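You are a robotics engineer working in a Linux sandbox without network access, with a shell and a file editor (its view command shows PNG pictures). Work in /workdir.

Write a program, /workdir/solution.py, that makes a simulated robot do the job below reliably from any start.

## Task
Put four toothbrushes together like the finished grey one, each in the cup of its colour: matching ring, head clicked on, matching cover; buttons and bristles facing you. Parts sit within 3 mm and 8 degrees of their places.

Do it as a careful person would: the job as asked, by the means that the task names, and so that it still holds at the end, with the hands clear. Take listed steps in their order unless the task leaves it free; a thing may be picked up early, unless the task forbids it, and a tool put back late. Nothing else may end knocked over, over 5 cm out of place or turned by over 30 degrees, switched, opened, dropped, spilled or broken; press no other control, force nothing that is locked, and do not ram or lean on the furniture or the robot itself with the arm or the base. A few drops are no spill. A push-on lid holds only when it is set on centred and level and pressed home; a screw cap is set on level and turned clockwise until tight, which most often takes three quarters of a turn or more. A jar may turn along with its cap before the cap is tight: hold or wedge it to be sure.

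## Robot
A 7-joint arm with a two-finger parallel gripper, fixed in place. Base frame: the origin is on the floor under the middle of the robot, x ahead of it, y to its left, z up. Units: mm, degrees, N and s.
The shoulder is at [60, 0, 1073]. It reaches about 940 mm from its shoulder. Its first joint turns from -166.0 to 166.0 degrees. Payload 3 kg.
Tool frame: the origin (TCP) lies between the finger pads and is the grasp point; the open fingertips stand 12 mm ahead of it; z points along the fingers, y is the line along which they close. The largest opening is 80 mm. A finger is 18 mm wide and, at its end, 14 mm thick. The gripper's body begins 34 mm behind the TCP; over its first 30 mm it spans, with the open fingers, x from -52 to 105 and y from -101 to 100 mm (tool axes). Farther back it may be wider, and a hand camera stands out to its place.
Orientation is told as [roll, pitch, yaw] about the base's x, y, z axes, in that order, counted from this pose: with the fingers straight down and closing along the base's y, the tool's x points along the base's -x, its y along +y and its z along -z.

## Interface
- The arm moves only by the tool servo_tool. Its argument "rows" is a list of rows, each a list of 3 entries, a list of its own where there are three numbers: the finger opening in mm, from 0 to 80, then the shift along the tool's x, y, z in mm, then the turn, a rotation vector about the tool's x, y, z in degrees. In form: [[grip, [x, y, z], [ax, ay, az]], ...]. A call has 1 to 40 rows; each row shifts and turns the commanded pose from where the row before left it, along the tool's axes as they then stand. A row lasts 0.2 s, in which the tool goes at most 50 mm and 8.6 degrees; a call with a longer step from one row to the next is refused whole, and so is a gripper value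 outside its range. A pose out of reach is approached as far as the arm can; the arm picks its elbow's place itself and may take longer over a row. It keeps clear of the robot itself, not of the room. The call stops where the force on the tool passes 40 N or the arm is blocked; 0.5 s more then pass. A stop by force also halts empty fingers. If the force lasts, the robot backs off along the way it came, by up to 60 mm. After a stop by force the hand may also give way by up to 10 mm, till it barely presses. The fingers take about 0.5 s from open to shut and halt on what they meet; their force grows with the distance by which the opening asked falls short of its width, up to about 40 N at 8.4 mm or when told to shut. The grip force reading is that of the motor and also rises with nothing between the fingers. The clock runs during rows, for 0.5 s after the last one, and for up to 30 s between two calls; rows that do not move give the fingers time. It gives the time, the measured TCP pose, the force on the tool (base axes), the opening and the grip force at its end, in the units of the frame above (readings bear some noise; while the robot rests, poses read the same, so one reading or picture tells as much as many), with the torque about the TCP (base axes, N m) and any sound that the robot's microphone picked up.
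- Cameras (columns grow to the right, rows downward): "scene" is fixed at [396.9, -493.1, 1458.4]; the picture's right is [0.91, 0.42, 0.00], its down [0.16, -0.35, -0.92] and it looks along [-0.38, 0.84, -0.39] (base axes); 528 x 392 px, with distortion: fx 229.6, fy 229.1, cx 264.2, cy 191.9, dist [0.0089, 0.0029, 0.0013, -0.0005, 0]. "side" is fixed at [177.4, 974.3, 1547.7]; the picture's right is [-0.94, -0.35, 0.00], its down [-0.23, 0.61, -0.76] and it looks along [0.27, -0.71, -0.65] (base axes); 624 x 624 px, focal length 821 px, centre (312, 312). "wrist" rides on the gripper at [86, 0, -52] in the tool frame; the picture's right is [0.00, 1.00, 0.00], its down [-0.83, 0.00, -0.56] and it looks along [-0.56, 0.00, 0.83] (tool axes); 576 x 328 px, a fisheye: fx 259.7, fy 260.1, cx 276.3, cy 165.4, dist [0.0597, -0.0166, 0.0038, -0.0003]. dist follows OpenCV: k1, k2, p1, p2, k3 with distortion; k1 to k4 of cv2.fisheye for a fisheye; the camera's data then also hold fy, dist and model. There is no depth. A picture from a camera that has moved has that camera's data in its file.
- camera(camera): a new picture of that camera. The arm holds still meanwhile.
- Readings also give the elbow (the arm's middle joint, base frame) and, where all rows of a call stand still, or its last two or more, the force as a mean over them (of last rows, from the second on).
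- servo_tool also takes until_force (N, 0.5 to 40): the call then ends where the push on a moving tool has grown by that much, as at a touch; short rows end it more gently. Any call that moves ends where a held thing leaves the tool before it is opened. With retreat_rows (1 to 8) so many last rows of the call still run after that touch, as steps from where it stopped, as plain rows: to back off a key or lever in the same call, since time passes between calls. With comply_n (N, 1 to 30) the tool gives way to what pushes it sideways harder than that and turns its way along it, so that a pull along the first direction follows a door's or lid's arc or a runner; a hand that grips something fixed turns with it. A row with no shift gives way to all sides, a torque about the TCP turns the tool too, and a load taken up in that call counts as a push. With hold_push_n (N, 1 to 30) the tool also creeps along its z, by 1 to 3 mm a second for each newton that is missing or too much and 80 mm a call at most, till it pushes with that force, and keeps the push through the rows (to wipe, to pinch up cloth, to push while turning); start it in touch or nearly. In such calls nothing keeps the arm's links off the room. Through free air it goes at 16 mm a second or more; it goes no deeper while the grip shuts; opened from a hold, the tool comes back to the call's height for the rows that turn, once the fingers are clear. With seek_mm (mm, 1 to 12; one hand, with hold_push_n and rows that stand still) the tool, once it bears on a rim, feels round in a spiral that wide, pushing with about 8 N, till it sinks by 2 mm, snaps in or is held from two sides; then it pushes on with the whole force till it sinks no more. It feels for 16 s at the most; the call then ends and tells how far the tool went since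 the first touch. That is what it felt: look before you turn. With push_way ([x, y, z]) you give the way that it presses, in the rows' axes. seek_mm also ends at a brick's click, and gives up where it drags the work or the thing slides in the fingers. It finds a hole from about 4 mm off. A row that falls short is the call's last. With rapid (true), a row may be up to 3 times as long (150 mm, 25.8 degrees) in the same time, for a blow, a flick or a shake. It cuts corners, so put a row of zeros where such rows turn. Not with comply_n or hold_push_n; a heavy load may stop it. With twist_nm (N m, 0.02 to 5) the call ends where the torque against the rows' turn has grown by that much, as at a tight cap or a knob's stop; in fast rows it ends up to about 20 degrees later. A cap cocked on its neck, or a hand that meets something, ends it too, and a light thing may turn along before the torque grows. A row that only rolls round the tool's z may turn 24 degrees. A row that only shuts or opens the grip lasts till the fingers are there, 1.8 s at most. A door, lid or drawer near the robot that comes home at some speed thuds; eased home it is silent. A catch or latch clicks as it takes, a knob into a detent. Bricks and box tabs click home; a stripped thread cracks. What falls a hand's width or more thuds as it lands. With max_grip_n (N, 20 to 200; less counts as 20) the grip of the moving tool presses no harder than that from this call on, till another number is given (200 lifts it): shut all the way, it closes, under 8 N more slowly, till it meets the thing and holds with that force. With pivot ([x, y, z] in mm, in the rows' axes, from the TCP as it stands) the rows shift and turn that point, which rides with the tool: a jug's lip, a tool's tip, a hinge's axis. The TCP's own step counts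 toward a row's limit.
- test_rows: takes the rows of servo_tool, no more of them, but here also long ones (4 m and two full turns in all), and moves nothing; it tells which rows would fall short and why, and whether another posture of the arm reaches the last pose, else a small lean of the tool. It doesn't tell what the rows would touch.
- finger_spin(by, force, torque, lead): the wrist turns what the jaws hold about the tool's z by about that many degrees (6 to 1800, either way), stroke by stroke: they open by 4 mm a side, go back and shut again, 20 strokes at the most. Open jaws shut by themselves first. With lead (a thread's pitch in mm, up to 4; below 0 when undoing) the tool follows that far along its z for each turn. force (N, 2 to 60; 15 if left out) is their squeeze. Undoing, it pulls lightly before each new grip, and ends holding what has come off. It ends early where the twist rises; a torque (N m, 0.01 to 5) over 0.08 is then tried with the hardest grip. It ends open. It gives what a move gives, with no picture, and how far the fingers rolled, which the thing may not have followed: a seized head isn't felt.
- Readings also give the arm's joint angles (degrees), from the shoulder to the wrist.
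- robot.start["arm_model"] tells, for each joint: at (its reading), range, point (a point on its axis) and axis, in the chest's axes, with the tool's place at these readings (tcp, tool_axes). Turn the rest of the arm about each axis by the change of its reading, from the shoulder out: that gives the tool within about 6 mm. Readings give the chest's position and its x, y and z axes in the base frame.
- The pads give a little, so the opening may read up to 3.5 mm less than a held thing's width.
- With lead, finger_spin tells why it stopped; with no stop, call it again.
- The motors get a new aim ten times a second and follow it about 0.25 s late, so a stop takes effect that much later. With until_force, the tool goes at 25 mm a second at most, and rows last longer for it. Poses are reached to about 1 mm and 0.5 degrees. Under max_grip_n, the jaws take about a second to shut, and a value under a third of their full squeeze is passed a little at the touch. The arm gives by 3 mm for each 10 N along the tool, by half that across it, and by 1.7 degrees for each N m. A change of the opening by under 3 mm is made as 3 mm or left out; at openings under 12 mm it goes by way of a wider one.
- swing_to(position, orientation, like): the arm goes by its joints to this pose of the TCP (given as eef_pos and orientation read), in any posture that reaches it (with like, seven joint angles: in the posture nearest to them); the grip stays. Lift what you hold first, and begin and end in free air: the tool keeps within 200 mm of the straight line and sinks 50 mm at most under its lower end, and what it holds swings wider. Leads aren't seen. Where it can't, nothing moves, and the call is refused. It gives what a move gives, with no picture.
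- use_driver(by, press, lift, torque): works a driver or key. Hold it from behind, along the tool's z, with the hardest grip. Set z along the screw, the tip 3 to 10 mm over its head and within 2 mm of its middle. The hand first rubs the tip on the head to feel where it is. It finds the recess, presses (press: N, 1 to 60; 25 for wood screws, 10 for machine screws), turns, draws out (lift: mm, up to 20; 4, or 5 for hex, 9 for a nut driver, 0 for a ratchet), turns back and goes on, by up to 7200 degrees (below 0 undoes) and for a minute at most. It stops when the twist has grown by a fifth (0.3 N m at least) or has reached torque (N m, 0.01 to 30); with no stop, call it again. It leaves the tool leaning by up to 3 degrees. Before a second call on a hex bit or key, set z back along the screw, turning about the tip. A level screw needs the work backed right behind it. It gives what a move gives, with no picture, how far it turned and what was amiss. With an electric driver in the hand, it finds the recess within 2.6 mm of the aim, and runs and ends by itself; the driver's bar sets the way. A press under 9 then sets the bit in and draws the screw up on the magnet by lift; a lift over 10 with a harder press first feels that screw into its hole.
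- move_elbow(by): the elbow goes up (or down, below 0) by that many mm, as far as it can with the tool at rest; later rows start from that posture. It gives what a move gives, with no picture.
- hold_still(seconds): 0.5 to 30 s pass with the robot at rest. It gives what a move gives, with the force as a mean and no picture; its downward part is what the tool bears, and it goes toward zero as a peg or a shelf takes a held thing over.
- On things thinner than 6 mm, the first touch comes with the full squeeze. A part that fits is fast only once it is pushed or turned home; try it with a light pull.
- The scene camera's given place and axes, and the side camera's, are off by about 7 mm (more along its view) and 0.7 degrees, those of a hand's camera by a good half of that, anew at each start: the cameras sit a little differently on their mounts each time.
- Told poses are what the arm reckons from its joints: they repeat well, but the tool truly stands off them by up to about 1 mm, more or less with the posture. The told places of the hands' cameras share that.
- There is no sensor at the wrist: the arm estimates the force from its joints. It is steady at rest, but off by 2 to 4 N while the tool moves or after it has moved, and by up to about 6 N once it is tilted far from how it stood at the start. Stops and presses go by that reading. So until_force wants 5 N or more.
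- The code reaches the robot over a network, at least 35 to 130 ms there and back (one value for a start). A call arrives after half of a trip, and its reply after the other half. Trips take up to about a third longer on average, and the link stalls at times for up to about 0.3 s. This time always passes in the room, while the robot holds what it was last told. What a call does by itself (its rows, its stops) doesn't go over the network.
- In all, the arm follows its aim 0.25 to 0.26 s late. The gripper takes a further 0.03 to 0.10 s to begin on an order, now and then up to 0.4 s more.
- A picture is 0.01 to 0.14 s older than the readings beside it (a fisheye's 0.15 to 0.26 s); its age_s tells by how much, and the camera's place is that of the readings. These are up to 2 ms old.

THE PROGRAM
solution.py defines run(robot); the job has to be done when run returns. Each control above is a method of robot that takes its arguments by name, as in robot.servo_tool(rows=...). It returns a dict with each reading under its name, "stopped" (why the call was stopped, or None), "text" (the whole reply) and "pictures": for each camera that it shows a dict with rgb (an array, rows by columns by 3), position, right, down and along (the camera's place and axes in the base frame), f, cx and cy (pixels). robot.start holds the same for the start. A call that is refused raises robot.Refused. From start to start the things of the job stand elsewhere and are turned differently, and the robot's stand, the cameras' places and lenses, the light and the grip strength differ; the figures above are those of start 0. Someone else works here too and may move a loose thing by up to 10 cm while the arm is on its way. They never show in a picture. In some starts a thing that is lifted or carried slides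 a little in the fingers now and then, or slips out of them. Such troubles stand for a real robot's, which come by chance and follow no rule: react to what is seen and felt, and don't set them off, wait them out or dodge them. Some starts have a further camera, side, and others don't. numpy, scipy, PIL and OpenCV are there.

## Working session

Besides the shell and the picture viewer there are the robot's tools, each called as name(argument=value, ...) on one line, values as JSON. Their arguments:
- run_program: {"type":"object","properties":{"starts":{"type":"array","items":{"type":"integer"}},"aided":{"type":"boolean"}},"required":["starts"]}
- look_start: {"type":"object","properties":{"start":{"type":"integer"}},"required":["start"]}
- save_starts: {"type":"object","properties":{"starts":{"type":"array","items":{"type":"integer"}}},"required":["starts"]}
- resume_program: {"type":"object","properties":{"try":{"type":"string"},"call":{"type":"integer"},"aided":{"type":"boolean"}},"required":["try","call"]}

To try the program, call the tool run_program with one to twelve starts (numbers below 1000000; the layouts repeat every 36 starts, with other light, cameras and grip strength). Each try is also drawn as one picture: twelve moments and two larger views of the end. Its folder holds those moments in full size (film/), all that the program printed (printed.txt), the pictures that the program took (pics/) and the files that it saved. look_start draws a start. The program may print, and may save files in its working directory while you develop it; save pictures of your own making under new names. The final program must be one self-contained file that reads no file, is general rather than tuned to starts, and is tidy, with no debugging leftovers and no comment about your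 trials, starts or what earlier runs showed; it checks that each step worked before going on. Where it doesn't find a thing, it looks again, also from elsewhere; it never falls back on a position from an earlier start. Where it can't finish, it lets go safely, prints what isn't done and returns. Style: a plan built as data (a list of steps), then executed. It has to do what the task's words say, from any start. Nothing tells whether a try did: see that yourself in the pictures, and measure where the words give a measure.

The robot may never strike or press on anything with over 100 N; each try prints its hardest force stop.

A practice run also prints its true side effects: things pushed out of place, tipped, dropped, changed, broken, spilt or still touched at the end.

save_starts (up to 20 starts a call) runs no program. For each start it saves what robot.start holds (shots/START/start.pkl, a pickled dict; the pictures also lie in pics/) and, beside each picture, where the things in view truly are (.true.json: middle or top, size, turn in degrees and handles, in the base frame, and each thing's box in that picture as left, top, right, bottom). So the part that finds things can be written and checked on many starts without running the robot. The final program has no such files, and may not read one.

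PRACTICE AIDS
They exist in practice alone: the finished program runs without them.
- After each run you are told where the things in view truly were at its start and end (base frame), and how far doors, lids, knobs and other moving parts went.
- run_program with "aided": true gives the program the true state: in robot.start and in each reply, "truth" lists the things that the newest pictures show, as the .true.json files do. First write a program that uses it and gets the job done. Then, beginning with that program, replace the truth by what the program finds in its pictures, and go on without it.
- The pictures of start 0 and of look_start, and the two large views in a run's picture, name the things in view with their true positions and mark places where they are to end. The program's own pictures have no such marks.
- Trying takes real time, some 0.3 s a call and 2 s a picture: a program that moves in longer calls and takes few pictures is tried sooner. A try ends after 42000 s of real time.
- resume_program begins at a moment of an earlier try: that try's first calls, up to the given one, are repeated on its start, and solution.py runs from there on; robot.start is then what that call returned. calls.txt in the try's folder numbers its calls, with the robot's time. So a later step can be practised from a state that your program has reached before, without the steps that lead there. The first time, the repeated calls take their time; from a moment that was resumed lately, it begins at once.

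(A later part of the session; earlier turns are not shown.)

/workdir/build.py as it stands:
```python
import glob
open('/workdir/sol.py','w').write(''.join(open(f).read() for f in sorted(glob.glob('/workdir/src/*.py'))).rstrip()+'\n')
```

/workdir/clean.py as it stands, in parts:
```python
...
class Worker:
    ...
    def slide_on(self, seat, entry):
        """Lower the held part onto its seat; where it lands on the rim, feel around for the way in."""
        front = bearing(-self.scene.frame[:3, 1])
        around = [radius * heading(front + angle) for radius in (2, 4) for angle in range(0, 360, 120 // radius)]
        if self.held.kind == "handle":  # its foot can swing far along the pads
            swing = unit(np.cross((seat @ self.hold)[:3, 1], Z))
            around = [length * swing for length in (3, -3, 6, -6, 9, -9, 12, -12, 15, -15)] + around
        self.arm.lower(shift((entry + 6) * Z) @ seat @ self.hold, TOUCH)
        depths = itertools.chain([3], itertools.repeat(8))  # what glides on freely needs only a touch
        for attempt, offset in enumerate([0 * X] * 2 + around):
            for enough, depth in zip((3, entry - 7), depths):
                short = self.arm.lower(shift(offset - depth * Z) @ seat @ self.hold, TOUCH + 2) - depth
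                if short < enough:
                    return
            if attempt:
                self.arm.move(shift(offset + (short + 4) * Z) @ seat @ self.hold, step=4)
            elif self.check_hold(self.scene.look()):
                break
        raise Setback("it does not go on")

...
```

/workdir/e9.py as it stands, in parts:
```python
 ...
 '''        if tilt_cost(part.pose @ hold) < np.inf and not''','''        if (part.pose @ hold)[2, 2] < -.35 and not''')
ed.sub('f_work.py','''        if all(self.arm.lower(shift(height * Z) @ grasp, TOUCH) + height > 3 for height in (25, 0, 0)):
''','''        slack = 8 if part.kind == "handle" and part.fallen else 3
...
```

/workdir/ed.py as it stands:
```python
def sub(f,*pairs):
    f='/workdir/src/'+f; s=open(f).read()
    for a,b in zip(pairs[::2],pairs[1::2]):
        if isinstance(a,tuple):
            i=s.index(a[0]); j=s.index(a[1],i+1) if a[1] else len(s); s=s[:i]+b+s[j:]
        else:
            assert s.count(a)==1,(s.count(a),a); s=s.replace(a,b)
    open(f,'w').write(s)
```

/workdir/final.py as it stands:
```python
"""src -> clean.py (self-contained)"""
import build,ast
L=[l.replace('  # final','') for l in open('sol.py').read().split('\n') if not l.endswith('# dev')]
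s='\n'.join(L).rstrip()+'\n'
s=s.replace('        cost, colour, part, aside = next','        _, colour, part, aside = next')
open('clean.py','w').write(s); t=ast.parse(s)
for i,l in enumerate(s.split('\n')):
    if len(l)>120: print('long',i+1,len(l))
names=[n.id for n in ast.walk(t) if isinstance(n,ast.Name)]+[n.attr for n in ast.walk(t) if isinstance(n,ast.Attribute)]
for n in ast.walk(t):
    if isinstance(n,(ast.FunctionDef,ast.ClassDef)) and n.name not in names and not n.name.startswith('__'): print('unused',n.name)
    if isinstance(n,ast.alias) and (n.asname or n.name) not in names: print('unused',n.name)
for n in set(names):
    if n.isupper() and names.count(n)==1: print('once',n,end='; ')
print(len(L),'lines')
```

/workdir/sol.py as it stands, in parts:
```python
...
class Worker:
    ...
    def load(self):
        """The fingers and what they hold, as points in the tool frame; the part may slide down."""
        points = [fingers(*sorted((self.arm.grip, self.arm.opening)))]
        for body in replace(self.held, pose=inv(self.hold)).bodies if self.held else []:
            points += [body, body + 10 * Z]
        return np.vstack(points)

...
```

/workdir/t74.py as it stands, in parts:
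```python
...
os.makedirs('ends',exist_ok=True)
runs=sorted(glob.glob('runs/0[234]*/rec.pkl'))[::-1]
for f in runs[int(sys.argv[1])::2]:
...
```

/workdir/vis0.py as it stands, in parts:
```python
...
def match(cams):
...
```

```bash
cd /workdir; ls runs/*/rec.pkl | tr '\n' ' ' | sed 's/runs\///g; s/\/rec.pkl//g'; echo; cat > t84.py <<'E'
import sys,pickle,glob,numpy as np
def last_truth(run):
    T=None
    for name in [run+'/rec.pkl']+sorted(glob.glob(run+'/rec.pkl.*')):
        with open(name,'rb') as f:
            try:
                while True:
                    n,kw,r=pickle.load(f)
                    if n=='camera' and r.get('truth'): T=r['truth']
            except EOFError: pass
    return T
for run in sys.argv[1:]:
    try: T=last_truth(run)
    except FileNotFoundError: continue
    if T: print(run[5:],*[' '.join('%d/%d'%((t['yaw']+45+90)%180-90,t['tilt']) for t in T if k in t['name'] and 'centre' in t and t['centre'][2]>940)+' |' for k in ('handle','head','cover')])
E
python t84.py runs/04[0-4]* runs/038*
```

```text
010_start13 010_start19 010_start23 011_start3 012_start3 013_start3 014_start7 014_start9 015_start2 019_start2 019_start9 020_start19 020_start26 020_start34 022_start0 022_start1 023_start10 023_start16 023_start17 023_start4 023_start41 023_start42 024_start12 024_start14 024_start18 024_start20 024_start21 024_start49 025_start22 025_start24 025_start25 025_start27 025_start29 025_start30 025_start31 025_start32 026_start29 026_start32 027_start18 027_start3 028_start14 028_start20 029_start109 029_start110 029_start112 029_start114 029_start115 029_start116 029_start118 029_start120 029_start125 029_start127 031_start124 038_start2016 038_start2021 038_start2022 038_start2023 038_start2025 038_start2026 038_start2027 040_start2017 040_start2018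 040_start2028 040_start2029 040_start2030 040_start2031 040_start2032 040_start2033 040_start2034 040_start2035 040_start2036 040_start2037 042_start2042 042_start2043 042_start2044 043_start2029 043_start2031 043_start2034 043_start2038 043_start2046 043_start2047 043_start2048 043_start2049 044_start2029 
040_start2017 0/0 0/0 0/0 0/0 | 0/0 0/0 0/0 0/0 | 0/2 0/2 0/3 0/1 |
040_start2018 0/0 -2/0 0/0 0/0 | 0/0 0/0 0/0 1/0 | 0/0 0/0 0/0 0/0 |
040_start2028 0/0 1/0 0/0 0/0 | 0/0 0/0 0/0 0/0 | 0/3 1/0 1/1 0/0 |
040_start2029 0/0 0/0 0/0 0/0 | 0/0 0/0 0/0 0/0 | 0/1 0/0 0/0 0/0 |
040_start2030 0/0 0/0 0/0 0/0 | 0/0 0/0 0/0 0/0 | 0/4 0/2 0/3 0/3 |
040_start2031 0/0 0/0 0/0 0/0 | 0/0 0/0 0/0 0/0 | 0/1 0/0 0/2 0/1 |
040_start2032 0/0 0/0 0/0 -5/0 | 0/0 0/0 0/0 0/0 | 0/0 0/5 0/0 0/0 |
040_start2033 0/0 0/0 0/0 0/0 | 0/0 0/0 0/0 0/0 | 0/2 0/1 0/3 0/1 |
040_start2034 0/0 0/0 0/0 0/0 | 0/0 1/0 0/0 0/0 | 0/0 0/1 0/0 0/0 |
040_start2035 1/0 0/0 0/0 -1/0 | 0/0 0/0 0/0 0/0 | 0/4 0/1 0/2 0/4 |
040_start2036 0/0 0/0 0/0 0/0 | 0/0 0/0 0/0 0/0 | 0/0 0/2 0/2 0/1 |
040_start2037 0/0 0/0 0/0 0/0 | 0/0 0/0 0/0 0/0 | 0/0 0/0 0/0 0/1 |
042_start2042 -1/0 0/0 0/0 0/0 | 0/0 0/0 0/0 0/0 | 0/1 0/1 0/1 0/2 |
042_start2043 0/0 0/0 1/0 0/0 | 0/0 0/0 1/0 0/0 | 0/0 0/0 0/2 |
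042_start2044 0/0 0/0 0/0 0/0 | 0/0 0/0 0/0 0/0 | 0/1 0/1 0/3 0/1 |
043_start2029 2/0 1/0 0/0 | 1/0 0/0 | 0/0 0/1 |
043_start2031 1/0 0/0 0/0 1/0 | 0/0 0/0 0/0 0/0 | 0/1 0/3 0/1 0/2 |
043_start2034 -2/0 0/0 0/0 | 0/0 0/0 0/0 | 0/1 0/1 0/1 |
043_start2038 0/0 0/0 0/0 -4/0 | 0/0 0/0 0/0 0/0 | 1/0 0/1 0/1 0/0 |
043_start2046 0/0 0/0 0/0 0/0 | 1/0 0/0 0/0 0/0 | 0/1 0/2 0/1 0/1 |
043_start2047 0/0 0/0 0/0 0/0 | 0/0 0/0 0/0 0/0 | 0/0 0/0 0/1 0/0 |
043_start2048 -1/0 0/0 0/0 | 0/0 0/0 0/0 | 0/3 0/0 0/2 |
043_start2049 0/0 0/0 0/0 | 0/0 0/0 | 0/0 0/1 |
044_start2029 0/0 2/0 1/0 0/0 | 0/0 0/0 0/0 | 0/0 0/0 0/1 |
038_start2016 1/0 0/0 0/0 0/0 | 0/0 0/0 0/0 0/0 | 0/0 1/1 -5/2 1/1 |
038_start2021 0/0 1/0 0/0 0/0 | 0/0 0/0 0/0 0/0 | 0/1 0/2 0/1 0/1 |
038_start2022 1/0 0/0 0/0 1/0 | 0/0 0/0 0/0 0/0 | 0/4 0/4 0/4 0/3 |
038_start2023 0/0 0/0 -1/0 0/0 | 0/0 0/0 0/0 0/0 | 6/1 0/1 0/2 0/4 |
038_start2025 0/0 0/0 0/0 0/0 | 0/0 0/0 0/0 0/0 | 0/1 0/1 -1/3 0/4 |
038_start2026 0/0 0/0 0/0 0/0 | 0/0 0/0 0/0 0/0 | 2/1 0/1 -1/2 0/1 |
038_start2027 0/0 0/0 0/0 1/0 | 0/0 0/0 0/0 0/0 | 0/1 0/2 0/2 0/1 |
```

```bash
cd /workdir; cat > t85.py <<'E'
import sys,pickle,glob,numpy as np,re
def calls(run):
    for name in [run+'/rec.pkl']+sorted(glob.glob(run+'/rec.pkl.*')):
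        with open(name,'rb') as f:
            try:
                while True: yield pickle.load(f)
            except EOFError: pass
for run in sys.argv[1:]:
    try:
        steps=[(int(l.split()[-1]),l.strip()) for l in open(run+'/log.txt') if re.match(r'(fit_on|set_aside|square|review|put_back|inspect|explore)',l)]
        for i,(n,kw,r) in enumerate(calls(run)):
            s=r.get('stopped') or ''
            if n=='servo_tool' and 'passed its limit' in s:
                rows=kw['rows']; print(run[5:],i,[t for k,t in steps if k<i][-1:],s[11:75],'until',kw.get('until_force'),'grip',rows[0][0],kw.get('max_grip_n'),len(rows),np.sum([x[1] for x in rows],0).round(0),r['gripper_width'],r.get('heard'))
    except FileNotFoundError: continue
E
python t85.py runs/02[5-9]* runs/03* runs/04[0-4]*
```

```text
025_start29 238 ['fit_on white head yellow 220'] row 7: the force on the tool passed its limit at 48 N (the readi until 28 grip 0.0 200 10 [ 0.  0. 28.] 9.4 snap
026_start29 175 ['set_aside blue cover 162'] row 17: the force on the tool passed its limit at 40 N (the read until 6 grip 0.0 20 18 [-0.  0. 58.] 20.6 None
029_start112 69 ['set_aside pink cover 56'] row 16: the force on the tool passed its limit at 40 N (the read until 6 grip 0.0 20 17 [-0.  0. 57.] 17.6 None
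040_start2018 285 ['fit_on yellow cover yellow 277'] row 1: the force on the tool passed its limit at 40 N (the readi until None grip 0.0 20 4 [0 0 0] 17.5 None
042_start2043 261 ['fit_on white head pink 253'] row 1: the force on the tool passed its limit at 40 N (the readi until None grip 0.0 200 4 [0 0 0] 19.8 None
```

```bash
cd /workdir; python - <<'E'
import ed
ed.sub('f_work.py',
'''        depths = itertools.chain([3], itertools.repeat(8))  # what glides on freely needs only a touch
        for attempt, offset in enumerate([0 * X] * 2 + around):
            for enough, depth in zip((3, entry - 7), depths):
''',
'''        home, depths = 3, itertools.chain([3], itertools.repeat(8))  # what glides on freely needs only a touch
        if self.held.kind == "cover":  # it fits loosely and settles by itself, so it is not pressed on the head
            home, depths = 5, itertools.repeat(-3)
        for attempt, offset in enumerate([0 * X] * 2 + around):
            for enough, depth in zip((home, entry - 7), depths):
''')
E
python build.py && python final.py && cp clean.py solution.py && diff <(cat runs/045_start3027/solution.py) solution.py; ls bak | tail -3; cp -r src bak/src051
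```

```text
unused run
once INTER_LINEAR; once MORPH_TOPHAT; once MORPH_ELLIPSE; once BORDER_REPLICATE; 1813 lines
1592c1592,1594
<         depths = itertools.chain([3], itertools.repeat(8))  # what glides on freely needs only a touch
---
>         home, depths = 3, itertools.chain([3], itertools.repeat(8))  # what glides on freely needs only a touch
>         if self.held.kind == "cover":  # it fits loosely and settles by itself, so it is not pressed on the head
>             home, depths = 5, itertools.repeat(-3)
1594c1596
<             for enough, depth in zip((3, entry - 7), depths):
---
>             for enough, depth in zip((home, entry - 7), depths):
src040
src042
src045
```

run_program(starts=[3034,3035,3036,3037,3038,3039,3040,3041,3042,3043,3044,3045])

```text
start 3034: the program ran to its end; ended at 691 s after 355 calls; force stops 0; side effects: none; picture: runs/051_start3034/film.png
truly, at the start (base frame, mm): toothbrush handle middle [503.0, 541.0, 950.0], turned -45.0 degrees; marker ring middle [681.0, 405.0, 864.0], turned 20.0 degrees; bristle cover middle [400.0, 436.0, 882.0], turned 134.0 degrees; toothbrush handle middle [463.0, 581.0, 950.0], turned -45.0 degrees; marker ring middle [426.0, 325.0, 864.0], turned 30.0 degrees; bristle cover middle [359.0, 526.0, 882.0], turned 50.0 degrees; toothbrush handle middle [424.0, 620.0, 950.0], turned -45.0 degrees; marker ring middle [456.0, 438.0, 872.0], turned -166.0 degrees; bristle cover middle [495.0, 421.0, 882.0], turned 30.0 degrees; toothbrush handle middle [542.0, 501.0, 950.0], turned -45.0 degrees; marker ring middle [268.0, 496.0, 864.0], turned 116.0 degrees; bristle cover middle [483.0, 320.0, 874.0], turned 41.0 degrees; brush head middle [385.0, 582.0, 910.0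], turned -45.0 degrees; brush head middle [425.0, 542.0, 910.0], turned -45.0 degrees; brush head middle [464.0, 502.0, 910.0], turned -45.0 degrees; brush head middle [504.0, 463.0, 910.0], turned -45.0 degrees
truly, at the end (base frame, mm): toothbrush handle middle [562.0, 385.0, 958.0], turned -45.0 degrees; marker ring middle [562.0, 385.0, 1015.0], turned 47.0 degrees; bristle cover middle [559.0, 382.0, 1092.0], turned 135.0 degrees; toothbrush handle middle [597.0, 349.0, 958.0], turned -45.0 degrees; marker ring middle [597.0, 350.0, 1015.0], turned 71.0 degrees; bristle cover middle [595.0, 346.0, 1092.0], turned 136.0 degrees; toothbrush handle middle [633.0, 315.0, 958.0], turned -45.0 degrees; marker ring middle [634.0, 315.0, 1015.0], turned 133.0 degrees; bristle cover middle [631.0, 312.0, 1092.0], turned -45.0 degrees; toothbrush handle middle [668.0, 280.0, 958.0], turned -45.0 degrees; marker ring middle [669.0, 280.0, 1015.0], turned 162.0 degrees; bristle cover middle [666.0, 277.0, 1092.0], turned 135.0 degrees; brush head middle [560.0, 383.0, 1062.0], turned -45.0 degrees; brush head middle [595.0, 348.0, 1062.0], turned -45.0 degrees; brush head middle [631.0, 313.0, 1062.0], turned -45.0 degrees; brush head middle [666.0, 278.0, 1062.0], turned -45.0 degrees

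start 3035: the program ran to its end; ended at 912 s after 460 calls; force stops 0; side effects: none; picture: runs/051_start3035/film.png
truly, at the start (base frame, mm): toothbrush handle middle [467.0, 506.0, 950.0], turned -45.0 degrees; marker ring middle [361.0, 477.0, 872.0], turned 161.0 degrees; bristle cover middle [347.0, 357.0, 878.0], turned -84.0 degrees; toothbrush handle middle [428.0, 545.0, 950.0], turned -45.0 degrees; marker ring middle [317.0, 402.0, 869.0], turned -26.0 degrees; bristle cover middle [316.0, 513.0, 882.0], turned -45.0 degrees; toothbrush handle middle [388.0, 585.0, 950.0], turned -45.0 degrees; marker ring middle [455.0, 238.0, 864.0], turned 85.0 degrees; bristle cover middle [431.0, 319.0, 870.0], turned -150.0 degrees; toothbrush handle middle [507.0, 466.0, 950.0], turned -45.0 degrees; marker ring middle [407.0, 423.0, 872.0], turned -108.0 degrees; bristle cover middle [570.0, 422.0, 874.0], turned -15.0 degrees; brush head middle [349.0, 546.0, 910.0], turned -45.0 degrees; brush head middle [389.0, 507.0, 910.0], turned -45.0 degrees; brush head middle [429.0, 467.0, 910.0], turned -45.0 degrees; brush head middle [468.0, 428.0, 910.0], turned -45.0 degrees
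truly, at the end (base frame, mm): toothbrush handle middle [527.0, 350.0, 958.0], turned -45.0 degrees; marker ring middle [527.0, 351.0, 1015.0], turned 50.0 degrees; bristle cover middle [524.0, 347.0, 1092.0], turned -45.0 degrees; toothbrush handle middle [563.0, 316.0, 958.0], turned -45.0 degrees; marker ring middle [563.0, 315.0, 1015.0], turned -25.0 degrees; bristle cover middle [560.0, 312.0, 1092.0], turned -40.0 degrees; toothbrush handle middle [598.0, 280.0, 958.0], turned -45.0 degrees; marker ring middle [597.0, 280.0, 1015.0], turned 114.0 degrees; bristle cover middle [595.0, 277.0, 1092.0], turned -45.0 degrees; toothbrush handle middle [632.0, 245.0, 958.0], turned -45.0 degrees; marker ring middle [632.0, 244.0, 1015.0], turned 116.0 degrees; bristle cover middle [629.0, 242.0, 1092.0], turned 135.0 degrees; brush head middle [525.0, 348.0, 1062.0], turned -45.0 degrees; brush head middle [561.0, 314.0, 1062.0], turned -44.0 degrees; brush head middle [596.0, 278.0, 1062.0], turned -45.0 degrees; brush head middle [630.0, 243.0, 1062.0], turned -45.0 degrees
Setback in set aside blue cover - it is not where it was

start 3036: the program ran to its end; ended at 710 s after 370 calls; force stops 0; side effects: none; picture: runs/051_start3036/film.png
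truly, at the start (base frame, mm): toothbrush handle middle [432.0, 470.0, 950.0], turned -45.0 degrees; marker ring middle [586.0, 368.0, 864.0], turned 72.0 degrees; bristle cover middle [247.0, 366.0, 874.0], turned -176.0 degrees; toothbrush handle middle [392.0, 510.0, 950.0], turned -45.0 degrees; marker ring middle [462.0, 226.0, 864.0], turned -107.0 degrees; bristle cover middle [397.0, 238.0, 874.0], turned -47.0 degrees; toothbrush handle middle [353.0, 549.0, 950.0], turned -45.0 degrees; marker ring middle [534.0, 382.0, 864.0], turned 38.0 degrees; bristle cover middle [355.0, 407.0, 882.0], turned 19.0 degrees; toothbrush handle middle [472.0, 431.0, 950.0], turned -45.0 degrees; marker ring middle [322.0, 367.0, 872.0], turned 76.0 degrees; bristle cover middle [205.0, 431.0, 874.0], turned 103.0 degrees; brush head middle [314.0, 511.0, 910.0], turned -45.0 degrees; brush head middle [354.0, 471.0, 910.0], turned -45.0 degrees; brush head middle [394.0, 432.0, 910.0], turned -45.0 degrees; brush head middle [433.0, 392.0, 910.0], turned -45.0 degrees
truly, at the end (base frame, mm): toothbrush handle middle [491.0, 314.0, 958.0], turned -45.0 degrees; marker ring middle [492.0, 315.0, 1015.0], turned 67.0 degrees; bristle cover middle [488.0, 311.0, 1092.0], turned 135.0 degrees; toothbrush handle middle [526.0, 279.0, 958.0], turned -45.0 degrees; marker ring middle [527.0, 279.0, 1015.0], turned -77.0 degrees; bristle cover middle [523.0, 276.0, 1092.0], turned -45.0 degrees; toothbrush handle middle [562.0, 244.0, 958.0], turned -45.0 degrees; marker ring middle [562.0, 244.0, 1015.0], turned 97.0 degrees; bristle cover middle [559.0, 241.0, 1092.0], turned -44.0 degrees; toothbrush handle middle [598.0, 209.0, 958.0], turned -45.0 degrees; marker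 ring middle [598.0, 209.0, 1015.0], turned 120.0 degrees; bristle cover middle [595.0, 205.0, 1092.0], turned -45.0 degrees; brush head middle [489.0, 312.0, 1062.0], turned -45.0 degrees; brush head middle [524.0, 277.0, 1062.0], turned -45.0 degrees; brush head middle [560.0, 243.0, 1062.0], turned -46.0 degrees; brush head middle [596.0, 207.0, 1062.0], turned -45.0 degrees

start 3037: the program ran to its end; ended at 725 s after 377 calls; force stops 0; side effects: none; picture: runs/051_start3037/film.png
truly, at the start (base frame, mm): toothbrush handle middle [504.0, 485.0, 950.0], turned -44.0 degrees; marker ring middle [380.0, 377.0, 872.0], turned -179.0 degrees; bristle cover middle [441.0, 333.0, 882.0], turned 27.0 degrees; toothbrush handle middle [463.0, 524.0, 950.0], turned -44.0 degrees; marker ring middle [302.0, 400.0, 864.0], turned 128.0 degrees; bristle cover middle [405.0, 299.0, 874.0], turned -42.0 degrees; toothbrush handle middle [423.0, 562.0, 950.0], turned -44.0 degrees; marker ring middle [545.0, 383.0, 864.0], turned -47.0 degrees; bristle cover middle [468.0, 278.0, 874.0], turned 17.0 degrees; toothbrush handle middle [544.0, 446.0, 950.0], turned -44.0 degrees; marker ring middle [543.0, 222.0, 864.0], turned 156.0 degrees; bristle cover middle [623.0, 365.0, 874.0], turned 129.0 degrees; brush head middle [385.0, 523.0, 910.0], turned -44.0 degrees; brush head middle [426.0, 484.0, 910.0], turned -44.0 degrees; brush head middle [466.0, 445.0, 910.0], turned -44.0 degrees; brush head middle [507.0, 407.0, 910.0], turned -44.0 degrees
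truly, at the end (base frame, mm): toothbrush handle middle [562.0, 314.0, 958.0], turned -46.0 degrees; marker ring middle [562.0, 315.0, 1015.0], turned -150.0 degrees; bristle cover middle [559.0, 311.0, 1092.0], turned 135.0 degrees; toothbrush handle middle [598.0, 279.0, 958.0], turned -45.0 degrees; marker ring middle [599.0, 280.0, 1015.0], turned 82.0 degrees; bristle cover middle [595.0, 276.0, 1092.0], turned -44.0 degrees; toothbrush handle middle [633.0, 244.0, 958.0], turned -45.0 degrees; marker ring middle [634.0, 244.0, 1015.0], turned -24.0 degrees; bristle cover middle [631.0, 241.0, 1092.0], turned 136.0 degrees; toothbrush handle middle [668.0, 209.0, 958.0], turned -44.0 degrees; marker ring middle [669.0, 209.0, 1015.0], turned 99.0 degrees; bristle cover middle [665.0, 206.0, 1092.0], turned 143.0 degrees; brush head middle [560.0, 312.0, 1062.0], turned -46.0 degrees; brush head middle [596.0, 278.0, 1062.0], turned -45.0 degrees; brush head middle [631.0, 242.0, 1062.0], turned -45.0 degrees; brush head middle [667.0, 207.0, 1062.0], turned -43.0 degrees

start 3038: the program ran to its end; ended at 1006 s after 513 calls; force stops 1, the hardest at 40 N; side effects: none; picture: runs/051_start3038/film.png
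truly, at the start (base frame, mm): toothbrush handle middle [573.0, 541.0, 950.0], turned -45.0 degrees; marker ring middle [388.0, 570.0, 864.0], turned -120.0 degrees; bristle cover middle [720.0, 429.0, 874.0], turned -156.0 degrees; toothbrush handle middle [534.0, 581.0, 950.0], turned -45.0 degrees; marker ring middle [555.0, 317.0, 864.0], turned 157.0 degrees; bristle cover middle [532.0, 444.0, 882.0], turned -65.0 degrees; toothbrush handle middle [494.0, 620.0, 950.0], turned -45.0 degrees; marker ring middle [424.0, 453.0, 872.0], turned -16.0 degrees; bristle cover middle [600.0, 310.0, 874.0], turned 138.0 degrees; toothbrush handle middle [613.0, 501.0, 950.0], turned -45.0 degrees; marker ring middle [323.0, 501.0, 864.0], turned -69.0 degrees; bristle cover middle [782.0, 389.0, 874.0], turned 165.0 degrees; brush head middle [456.0, 582.0, 910.0], turned -45.0 degrees; brush head middle [495.0, 542.0, 910.0], turned -45.0 degrees; brush head middle [535.0, 502.0, 910.0], turned -45.0 degrees; brush head middle [575.0, 463.0, 910.0], turned -45.0 degrees
truly, at the end (base frame, mm): toothbrush handle middle [632.0, 385.0, 958.0], turned -47.0 degrees; marker ring middle [633.0, 386.0, 1015.0], turned -170.0 degrees; bristle cover middle [629.0, 382.0, 1092.0], turned 135.0 degrees; toothbrush handle middle [668.0, 350.0, 958.0], turned -44.0 degrees; marker ring middle [668.0, 350.0, 1015.0], turned -109.0 degrees; bristle cover middle [665.0, 347.0, 1092.0], turned -45.0 degrees; toothbrush handle middle [703.0, 315.0, 958.0], turned -44.0 degrees; marker ring middle [704.0, 316.0, 1015.0], turned -46.0 degrees; bristle cover middle [700.0, 312.0, 1092.0], turned 135.0 degrees; toothbrush handle middle [739.0, 280.0, 958.0], turned -45.0 degrees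; marker ring middle [738.0, 280.0, 1015.0], turned 69.0 degrees; bristle cover middle [736.0, 276.0, 1092.0], turned 135.0 degrees; brush head middle [630.0, 383.0, 1062.0], turned -45.0 degrees; brush head middle [666.0, 348.0, 1062.0], turned -45.0 degrees; brush head middle [701.0, 314.0, 1062.0], turned -45.0 degrees; brush head middle [737.0, 278.0, 1062.0], turned -45.0 degrees
Setback in fit on yellow handle - it slid in the fingers
Setback in fit on blue ring - the arm fell short (stopped in row 13: the held thing left the tool; the commanded pose is now the measured one)

start 3039: the program ran to its end; ended at 722 s after 379 calls; force stops 0; side effects: none; picture: runs/051_start3039/film.png
truly, at the start (base frame, mm): toothbrush handle middle [585.0, 549.0, 950.0], turned -44.0 degrees; marker ring middle [613.0, 241.0, 864.0], turned -113.0 degrees; bristle cover middle [690.0, 435.0, 874.0], turned -141.0 degrees; toothbrush handle middle [545.0, 587.0, 950.0], turned -44.0 degrees; marker ring middle [395.0, 441.0, 864.0], turned -23.0 degrees; bristle cover middle [486.0, 498.0, 882.0], turned -49.0 degrees; toothbrush handle middle [504.0, 626.0, 950.0], turned -44.0 degrees; marker ring middle [416.0, 579.0, 870.0], turned 79.0 degrees; bristle cover middle [579.0, 301.0, 874.0], turned -97.0 degrees; toothbrush handle middle [625.0, 510.0, 950.0], turned -44.0 degrees; marker ring middle [528.0, 321.0, 864.0], turned 126.0 degrees; bristle cover middle [390.0, 531.0, 882.0], turned 161.0 degrees; brush head middle [467.0, 587.0, 910.0], turned -44.0 degrees; brush head middle [507.0, 548.0, 910.0], turned -44.0 degrees; brush head middle [547.0, 509.0, 910.0], turned -44.0 degrees; brush head middle [588.0, 470.0, 910.0],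 turned -44.0 degrees
truly, at the end (base frame, mm): toothbrush handle middle [632.0, 385.0, 958.0], turned -46.0 degrees; marker ring middle [633.0, 385.0, 1015.0], turned -83.0 degrees; bristle cover middle [629.0, 382.0, 1092.0], turned -39.0 degrees; toothbrush handle middle [667.0, 350.0, 958.0], turned -45.0 degrees; marker ring middle [667.0, 350.0, 1015.0], turned 7.0 degrees; bristle cover middle [665.0, 348.0, 1092.0], turned -45.0 degrees; toothbrush handle middle [704.0, 316.0, 958.0], turned -45.0 degrees; marker ring middle [704.0, 316.0, 1015.0], turned 69.0 degrees; bristle cover middle [701.0, 312.0, 1092.0], turned -45.0 degrees; toothbrush handle middle [738.0, 280.0, 958.0], turned -45.0 degrees; marker ring middle [739.0, 280.0, 1015.0], turned -130.0 degrees; bristle cover middle [736.0, 277.0, 1092.0], turned -43.0 degrees; brush head middle [630.0, 384.0, 1062.0], turned -45.0 degrees; brush head middle [666.0, 348.0, 1062.0], turned -45.0 degrees; brush head middle [702.0, 314.0, 1062.0], turned -45.0 degrees; brush head middle [737.0, 278.0, 1062.0], turned -44.0 degrees

start 3040: the program ran to its end; ended at 689 s after 348 calls; force stops 0; side effects: none; picture: runs/051_start3040/film.png
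truly, at the start (base frame, mm): toothbrush handle middle [467.0, 576.0, 950.0], turned -45.0 degrees; marker ring middle [331.0, 496.0, 872.0], turned 85.0 degrees; bristle cover middle [429.0, 390.0, 874.0], turned 29.0 degrees; toothbrush handle middle [428.0, 616.0, 950.0], turned -45.0 degrees; marker ring middle [388.0, 456.0, 872.0], turned 128.0 degrees; bristle cover middle [344.0, 419.0, 874.0], turned -33.0 degrees; toothbrush handle middle [388.0, 656.0, 950.0], turned -45.0 degrees; marker ring middle [463.0, 351.0, 864.0], turned -47.0 degrees; bristle cover middle [312.0, 634.0, 874.0], turned 27.0 degrees; toothbrush handle middle [507.0, 537.0, 950.0], turned -45.0 degrees; marker ring middle [270.0, 594.0, 864.0], turned 36.0 degrees; bristle cover middle [351.0, 547.0, 882.0], turned -5.0 degrees; brush head middle [349.0, 617.0, 910.0], turned -45.0 degrees; brush head middle [389.0, 578.0, 910.0], turned -45.0 degrees; brush head middle [429.0, 538.0, 910.0], turned -45.0 degrees; brush head middle [468.0, 498.0, 910.0], turned -45.0 degrees
truly, at the end (base frame, mm): toothbrush handle middle [526.0, 421.0, 958.0], turned -45.0 degrees; marker ring middle [526.0, 422.0, 1015.0], turned 85.0 degrees; bristle cover middle [523.0, 418.0, 1092.0], turned 136.0 degrees; toothbrush handle middle [562.0, 386.0, 958.0], turned -45.0 degrees; marker ring middle [562.0, 386.0, 1015.0], turned 127.0 degrees; bristle cover middle [558.0, 383.0, 1092.0], turned -45.0 degrees; toothbrush handle middle [597.0, 351.0, 958.0], turned -45.0 degrees; marker ring middle [597.0, 351.0, 1015.0], turned 60.0 degrees; bristle cover middle [594.0, 347.0, 1092.0], turned -44.0 degrees; toothbrush handle middle [632.0, 315.0, 958.0], turned -45.0 degrees; marker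 ring middle [632.0, 315.0, 1015.0], turned -13.0 degrees; bristle cover middle [629.0, 312.0, 1092.0], turned -45.0 degrees; brush head middle [525.0, 419.0, 1062.0], turned -45.0 degrees; brush head middle [560.0, 384.0, 1062.0], turned -45.0 degrees; brush head middle [595.0, 349.0, 1062.0], turned -45.0 degrees; brush head middle [631.0, 313.0, 1062.0], turned -45.0 degrees

start 3041: the program ran to its end; ended at 816 s after 418 calls; force stops 0; side effects: none; picture: runs/051_start3041/film.png
truly, at the start (base frame, mm): toothbrush handle middle [503.0, 400.0, 950.0], turned -45.0 degrees; marker ring middle [406.0, 325.0, 872.0], turned 59.0 degrees; bristle cover middle [346.0, 275.0, 869.0], turned 37.0 degrees; toothbrush handle middle [463.0, 439.0, 950.0], turned -45.0 degrees; marker ring middle [392.0, 238.0, 864.0], turned -87.0 degrees; bristle cover middle [681.0, 262.0, 874.0], turned 79.0 degrees; toothbrush handle middle [423.0, 479.0, 950.0], turned -45.0 degrees; marker ring middle [641.0, 295.0, 864.0], turned -103.0 degrees; bristle cover middle [604.0, 321.0, 874.0], turned -121.0 degrees; toothbrush handle middle [542.0, 360.0, 950.0], turned -45.0 degrees; marker ring middle [469.0, 287.0, 872.0], turned 78.0 degrees; bristle cover middle [444.0, 179.0, 874.0], turned 147.0 degrees; brush head middle [385.0, 440.0, 910.0], turned -45.0 degrees; brush head middle [424.0, 401.0, 910.0], turned -45.0 degrees; brush head middle [464.0, 361.0, 910.0], turned -45.0 degrees; brush head middle [504.0, 322.0, 910.0], turned -45.0 degrees
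truly, at the end (base frame, mm): toothbrush handle middle [562.0, 244.0, 958.0], turned -45.0 degrees; marker ring middle [563.0, 245.0, 1015.0], turned 23.0 degrees; bristle cover middle [559.0, 242.0, 1092.0], turned 135.0 degrees; toothbrush handle middle [598.0, 209.0, 958.0], turned -45.0 degrees; marker ring middle [598.0, 210.0, 1015.0], turned -132.0 degrees; bristle cover middle [595.0, 206.0, 1092.0], turned 135.0 degrees; toothbrush handle middle [633.0, 173.0, 958.0], turned -45.0 degrees; marker ring middle [633.0, 173.0, 1015.0], turned -151.0 degrees; bristle cover middle [630.0, 171.0, 1092.0], turned 134.0 degrees; toothbrush handle middle [668.0, 137.0, 958.0], turned -45.0 degrees; marker ring middle [668.0, 137.0, 1015.0], turned -58.0 degrees; bristle cover middle [665.0, 134.0, 1092.0], turned 135.0 degrees; brush head middle [560.0, 243.0, 1062.0], turned -44.0 degrees; brush head middle [596.0, 208.0, 1062.0], turned -45.0 degrees; brush head middle [631.0, 171.0, 1062.0], turned -45.0 degrees; brush head middle [666.0, 136.0, 1062.0], turned -45.0 degrees

start 3042: the program ran to its end; ended at 649 s after 338 calls; force stops 0; side effects: none; picture: runs/051_start3042/film.png
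truly, at the start (base frame, mm): toothbrush handle middle [467.0, 506.0, 950.0], turned -45.0 degrees; marker ring middle [517.0, 511.0, 864.0], turned -145.0 degrees; bristle cover middle [301.0, 453.0, 882.0], turned -50.0 degrees; toothbrush handle middle [428.0, 545.0, 950.0], turned -45.0 degrees; marker ring middle [407.0, 440.0, 872.0], turned -44.0 degrees; bristle cover middle [314.0, 373.0, 874.0], turned -110.0 degrees; toothbrush handle middle [388.0, 585.0, 950.0], turned -45.0 degrees; marker ring middle [484.0, 281.0, 864.0], turned 142.0 degrees; bristle cover middle [516.0, 226.0, 874.0], turned -177.0 degrees; toothbrush handle middle [507.0, 466.0, 950.0], turned -45.0 degrees; marker ring middle [456.0, 380.0, 872.0], turned -106.0 degrees; bristle cover middle [288.0, 542.0, 874.0], turned 167.0 degrees; brush head middle [349.0, 546.0, 910.0], turned -45.0 degrees; brush head middle [389.0, 507.0, 910.0], turned -45.0 degrees; brush head middle [429.0, 467.0, 910.0], turned -45.0 degrees; brush head middle [468.0, 428.0, 910.0], turned -45.0 degrees
truly, at the end (base frame, mm): toothbrush handle middle [526.0, 350.0, 958.0], turned -46.0 degrees; marker ring middle [526.0, 351.0, 1015.0], turned 95.0 degrees; bristle cover middle [523.0, 348.0, 1092.0], turned -44.0 degrees; toothbrush handle middle [562.0, 315.0, 958.0], turned -45.0 degrees; marker ring middle [563.0, 315.0, 1015.0], turned 58.0 degrees; bristle cover middle [560.0, 312.0, 1092.0], turned -43.0 degrees; toothbrush handle middle [597.0, 279.0, 958.0], turned -46.0 degrees; marker ring middle [597.0, 279.0, 1015.0], turned 169.0 degrees; bristle cover middle [594.0, 276.0, 1092.0], turned -45.0 degrees; toothbrush handle middle [632.0, 244.0, 958.0], turned -45.0 degrees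; marker ring middle [632.0, 244.0, 1015.0], turned 27.0 degrees; bristle cover middle [629.0, 242.0, 1092.0], turned -43.0 degrees; brush head middle [525.0, 349.0, 1062.0], turned -45.0 degrees; brush head middle [560.0, 313.0, 1062.0], turned -45.0 degrees; brush head middle [595.0, 277.0, 1062.0], turned -45.0 degrees; brush head middle [630.0, 243.0, 1062.0], turned -45.0 degrees

start 3043: the program ran to its end; ended at 958 s after 504 calls; force stops 0; side effects: none; picture: runs/051_start3043/film.png
truly, at the start (base frame, mm): toothbrush handle middle [609.0, 506.0, 950.0], turned -45.0 degrees; marker ring middle [568.0, 398.0, 872.0], turned 120.0 degrees; bristle cover middle [399.0, 426.0, 874.0], turned -57.0 degrees; toothbrush handle middle [569.0, 545.0, 950.0], turned -45.0 degrees; marker ring middle [464.0, 521.0, 872.0], turned 120.0 degrees; bristle cover middle [665.0, 213.0, 874.0], turned 150.0 degrees; toothbrush handle middle [529.0, 585.0, 950.0], turned -45.0 degrees; marker ring middle [520.0, 342.0, 870.0], turned -45.0 degrees; bristle cover middle [795.0, 352.0, 874.0], turned -25.0 degrees; toothbrush handle middle [648.0, 466.0, 950.0], turned -45.0 degrees; marker ring middle [488.0, 365.0, 864.0], turned 46.0 degrees; bristle cover middle [770.0, 393.0, 874.0], turned 122.0 degrees; brush head middle [491.0, 546.0, 910.0], turned -45.0 degrees; brush head middle [530.0, 507.0, 910.0], turned -45.0 degrees; brush head middle [570.0, 467.0, 910.0], turned -45.0 degrees; brush head middle [610.0, 428.0, 910.0], turned -45.0 degrees
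truly, at the end (base frame, mm): toothbrush handle middle [667.0, 350.0, 958.0], turned -44.0 degrees; marker ring middle [667.0, 350.0, 1015.0], turned 124.0 degrees; bristle cover middle [665.0, 347.0, 1092.0], turned -45.0 degrees; toothbrush handle middle [704.0, 315.0, 958.0], turned -44.0 degrees; marker ring middle [704.0, 315.0, 1015.0], turned -104.0 degrees; bristle cover middle [700.0, 313.0, 1092.0], turned 134.0 degrees; toothbrush handle middle [739.0, 279.0, 958.0], turned -45.0 degrees; marker ring middle [738.0, 279.0, 1015.0], turned -121.0 degrees; bristle cover middle [735.0, 276.0, 1092.0], turned -45.0 degrees; toothbrush handle middle [774.0, 244.0, 958.0], turned -45.0 degrees; marker ring middle [774.0, 244.0, 1015.0], turned 23.0 degrees; bristle cover middle [770.0, 241.0, 1092.0], turned -46.0 degrees; brush head middle [666.0, 349.0, 1062.0], turned -45.0 degrees; brush head middle [702.0, 314.0, 1062.0], turned -45.0 degrees; brush head middle [737.0, 278.0, 1062.0], turned -45.0 degrees; brush head middle [772.0, 243.0, 1062.0], turned -45.0 degrees
Setback in fit on blue cover - the arm fell short (stopped in row 8: the held thing left the tool; the commanded pose is now the measured one)
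Setback in set aside blue cover - the arm fell short (stopped in row 6: the held thing left the tool; the commanded pose is now the measured one)

start 3044: the program ran to its end; ended at 754 s after 388 calls; force stops 0; side effects: none; picture: runs/051_start3044/film.png
truly, at the start (base frame, mm): toothbrush handle middle [467.0, 576.0, 950.0], turned -45.0 degrees; marker ring middle [317.0, 466.0, 864.0], turned -36.0 degrees; bristle cover middle [643.0, 430.0, 874.0], turned 99.0 degrees; toothbrush handle middle [428.0, 616.0, 950.0], turned -45.0 degrees; marker ring middle [489.0, 350.0, 864.0], turned 164.0 degrees; bristle cover middle [606.0, 457.0, 874.0], turned -64.0 degrees; toothbrush handle middle [388.0, 656.0, 950.0], turned -45.0 degrees; marker ring middle [431.0, 367.0, 864.0], turned -3.0 degrees; bristle cover middle [564.0, 524.0, 874.0], turned -120.0 degrees; toothbrush handle middle [507.0, 537.0, 950.0], turned -45.0 degrees; marker ring middle [332.0, 658.0, 864.0], turned -165.0 degrees; bristle cover middle [395.0, 504.0, 882.0], turned -45.0 degrees; brush head middle [349.0, 617.0, 910.0], turned -45.0 degrees; brush head middle [389.0, 578.0, 910.0], turned -45.0 degrees; brush head middle [429.0, 538.0, 910.0], turned -45.0 degrees; brush head middle [468.0, 498.0, 910.0], turned -45.0 degrees
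truly, at the end (base frame, mm): toothbrush handle middle [527.0, 421.0, 958.0], turned -45.0 degrees; marker ring middle [526.0, 422.0, 1015.0], turned 24.0 degrees; bristle cover middle [524.0, 418.0, 1092.0], turned 136.0 degrees; toothbrush handle middle [561.0, 385.0, 958.0], turned -44.0 degrees; marker ring middle [562.0, 386.0, 1015.0], turned -165.0 degrees; bristle cover middle [559.0, 382.0, 1092.0], turned -45.0 degrees; toothbrush handle middle [598.0, 350.0, 958.0], turned -45.0 degrees; marker ring middle [597.0, 351.0, 1015.0], turned 107.0 degrees; bristle cover middle [594.0, 348.0, 1092.0], turned 135.0 degrees; toothbrush handle middle [632.0, 315.0, 958.0], turned -45.0 degrees; marker ring middle [633.0, 315.0, 1015.0], turned 130.0 degrees; bristle cover middle [629.0, 312.0, 1092.0], turned -45.0 degrees; brush head middle [525.0, 420.0, 1062.0], turned -45.0 degrees; brush head middle [560.0, 384.0, 1062.0], turned -45.0 degrees; brush head middle [596.0, 349.0, 1062.0], turned -45.0 degrees; brush head middle [631.0, 313.0, 1062.0], turned -45.0 degrees
truly, parts that move: tare button slides from 0 (shut) to 3 (open) mm: -0 at the start, -0 to -0 on the way, -0 at the end

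start 3045: the program ran to its end; ended at 701 s after 359 calls; force stops 0; side effects: none; picture: runs/051_start3045/film.png
truly, at the start (base frame, mm): toothbrush handle middle [432.0, 470.0, 950.0], turned -45.0 degrees; marker ring middle [195.0, 424.0, 864.0], turned -2.0 degrees; bristle cover middle [310.0, 399.0, 882.0], turned -18.0 degrees; toothbrush handle middle [392.0, 510.0, 950.0], turned -45.0 degrees; marker ring middle [465.0, 214.0, 864.0], turned -166.0 degrees; bristle cover middle [335.0, 593.0, 877.0], turned -163.0 degrees; toothbrush handle middle [353.0, 550.0, 950.0], turned -45.0 degrees; marker ring middle [385.0, 264.0, 864.0], turned -15.0 degrees; bristle cover middle [329.0, 299.0, 874.0], turned 58.0 degrees; toothbrush handle middle [471.0, 431.0, 950.0], turned -45.0 degrees; marker ring middle [261.0, 356.0, 864.0], turned -165.0 degrees; bristle cover middle [212.0, 467.0, 874.0], turned -166.0 degrees; brush head middle [314.0, 511.0, 910.0], turned -45.0 degrees; brush head middle [354.0, 471.0, 910.0], turned -45.0 degrees; brush head middle [393.0, 432.0, 910.0], turned -45.0 degrees; brush head middle [433.0, 392.0, 910.0], turned -45.0 degrees
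truly, at the end (base frame, mm): toothbrush handle middle [491.0, 315.0, 958.0], turned -45.0 degrees; marker ring middle [491.0, 316.0, 1015.0], turned 59.0 degrees; bristle cover middle [488.0, 312.0, 1092.0], turned -45.0 degrees; toothbrush handle middle [526.0, 279.0, 958.0], turned -45.0 degrees; marker ring middle [526.0, 280.0, 1015.0], turned -136.0 degrees; bristle cover middle [523.0, 277.0, 1092.0], turned -45.0 degrees; toothbrush handle middle [562.0, 245.0, 958.0], turned -46.0 degrees; marker ring middle [561.0, 245.0, 1015.0], turned -62.0 degrees; bristle cover middle [559.0, 241.0, 1092.0], turned 135.0 degrees; toothbrush handle middle [597.0, 209.0, 958.0], turned -45.0 degrees; marker ring middle [597.0, 208.0, 1015.0], turned -118.0 degrees; bristle cover middle [594.0, 206.0, 1092.0], turned 135.0 degrees; brush head middle [489.0, 314.0, 1062.0], turned -45.0 degrees; brush head middle [524.0, 277.0, 1062.0], turned -45.0 degrees; brush head middle [560.0, 243.0, 1062.0], turned -45.0 degrees; brush head middle [595.0, 207.0, 1062.0], turned -45.0 degrees
```

```bash
cd /workdir; cat > t86.py <<'E'
import sys,glob,cv2,numpy as np
run=sys.argv[1]; lo,hi=int(sys.argv[2]),int(sys.argv[3])
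calls=[l.split() for l in open(run+'/calls.txt')]
cams=[int(c[0]) for c in calls if c[3]=='camera']
pics=sorted(glob.glob(run+'/pics/*_wrist.png'))[1:]
assert len(cams)==len(pics),(len(cams),len(pics))
ims=[]
for n,p in zip(cams,pics):
    if lo<=n<=hi:
        im=cv2.resize(cv2.imread(p)[:,88:488],None,fx=.6,fy=.6,interpolation=cv2.INTER_AREA); cv2.putText(im,f'{n} {p[-13:-10]}',(5,15),0,.5,(0,255,255),2); ims.append(im)
while len(ims)%6: ims.append(0*ims[0])
cv2.imwrite('v/m.png',np.vstack([np.hstack(ims[i:i+6]) for i in range(0,len(ims),6)]))
print(' '.join(f'{c[0]}:{c[1]}{c[3][0]}' for c in calls[lo-1:hi]))
E
python t86.py runs/051_start3037 185 290
```

```text
185:376.1c 186:378.6s 187:380.9s 188:382.5s 189:384.9s 190:385.0c 191:388.1s 192:388.2c 193:390.2s 194:393.2s 195:395.2s 196:397.3s 197:397.4c 198:398.1t 199:402.5s 200:402.5c 201:406.1s 202:406.1c 203:408.6s 204:411.0s 205:412.9s 206:416.4s 207:416.4c 208:421.0s 209:421.1c 210:422.9s 211:426.1s 212:428.1s 213:430.2s 214:430.3c 215:433.5s 216:433.6c 217:433.8t 218:438.4s 219:438.5c 220:442.0s 221:442.1c 222:444.5s 223:446.9s 224:448.5s 225:450.9s 226:451.0c 227:455.0s 228:455.1c 229:457.4s 230:460.1s 231:461.5s 232:463.7s 233:465.3s 234:467.5s 235:467.5c 236:468.1t 237:472.8s 238:472.9c 239:476.4s 240:476.5c 241:478.9s 242:481.3s 243:483.1s 244:485.5s 245:485.6c 246:490.6s 247:490.7c 248:492.7s 249:495.5s 250:497.1s 251:499.3s 252:499.3c 253:500.4t 254:505.2s 255:505.2c 256:508.7s 257:508.8c 258:511.3s 259:513.6s 260:515.4s 261:518.4s 262:518.5c 263:522.5s 264:522.5c 265:524.4s 266:527.5s 267:529.5s 268:531.7s 269:531.8c 270:535.7s 271:535.8c 272:536.0t 273:540.6s 274:540.6c 275:544.1s 276:544.2c 277:546.7s 278:549.1s 279:550.7s 280:553.1s 281:553.1c 282:557.0s 283:557.0c 284:559.3s 285:562.0s 286:563.6s 287:565.5s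 288:567.1s 289:569.3s 290:569.3c
```

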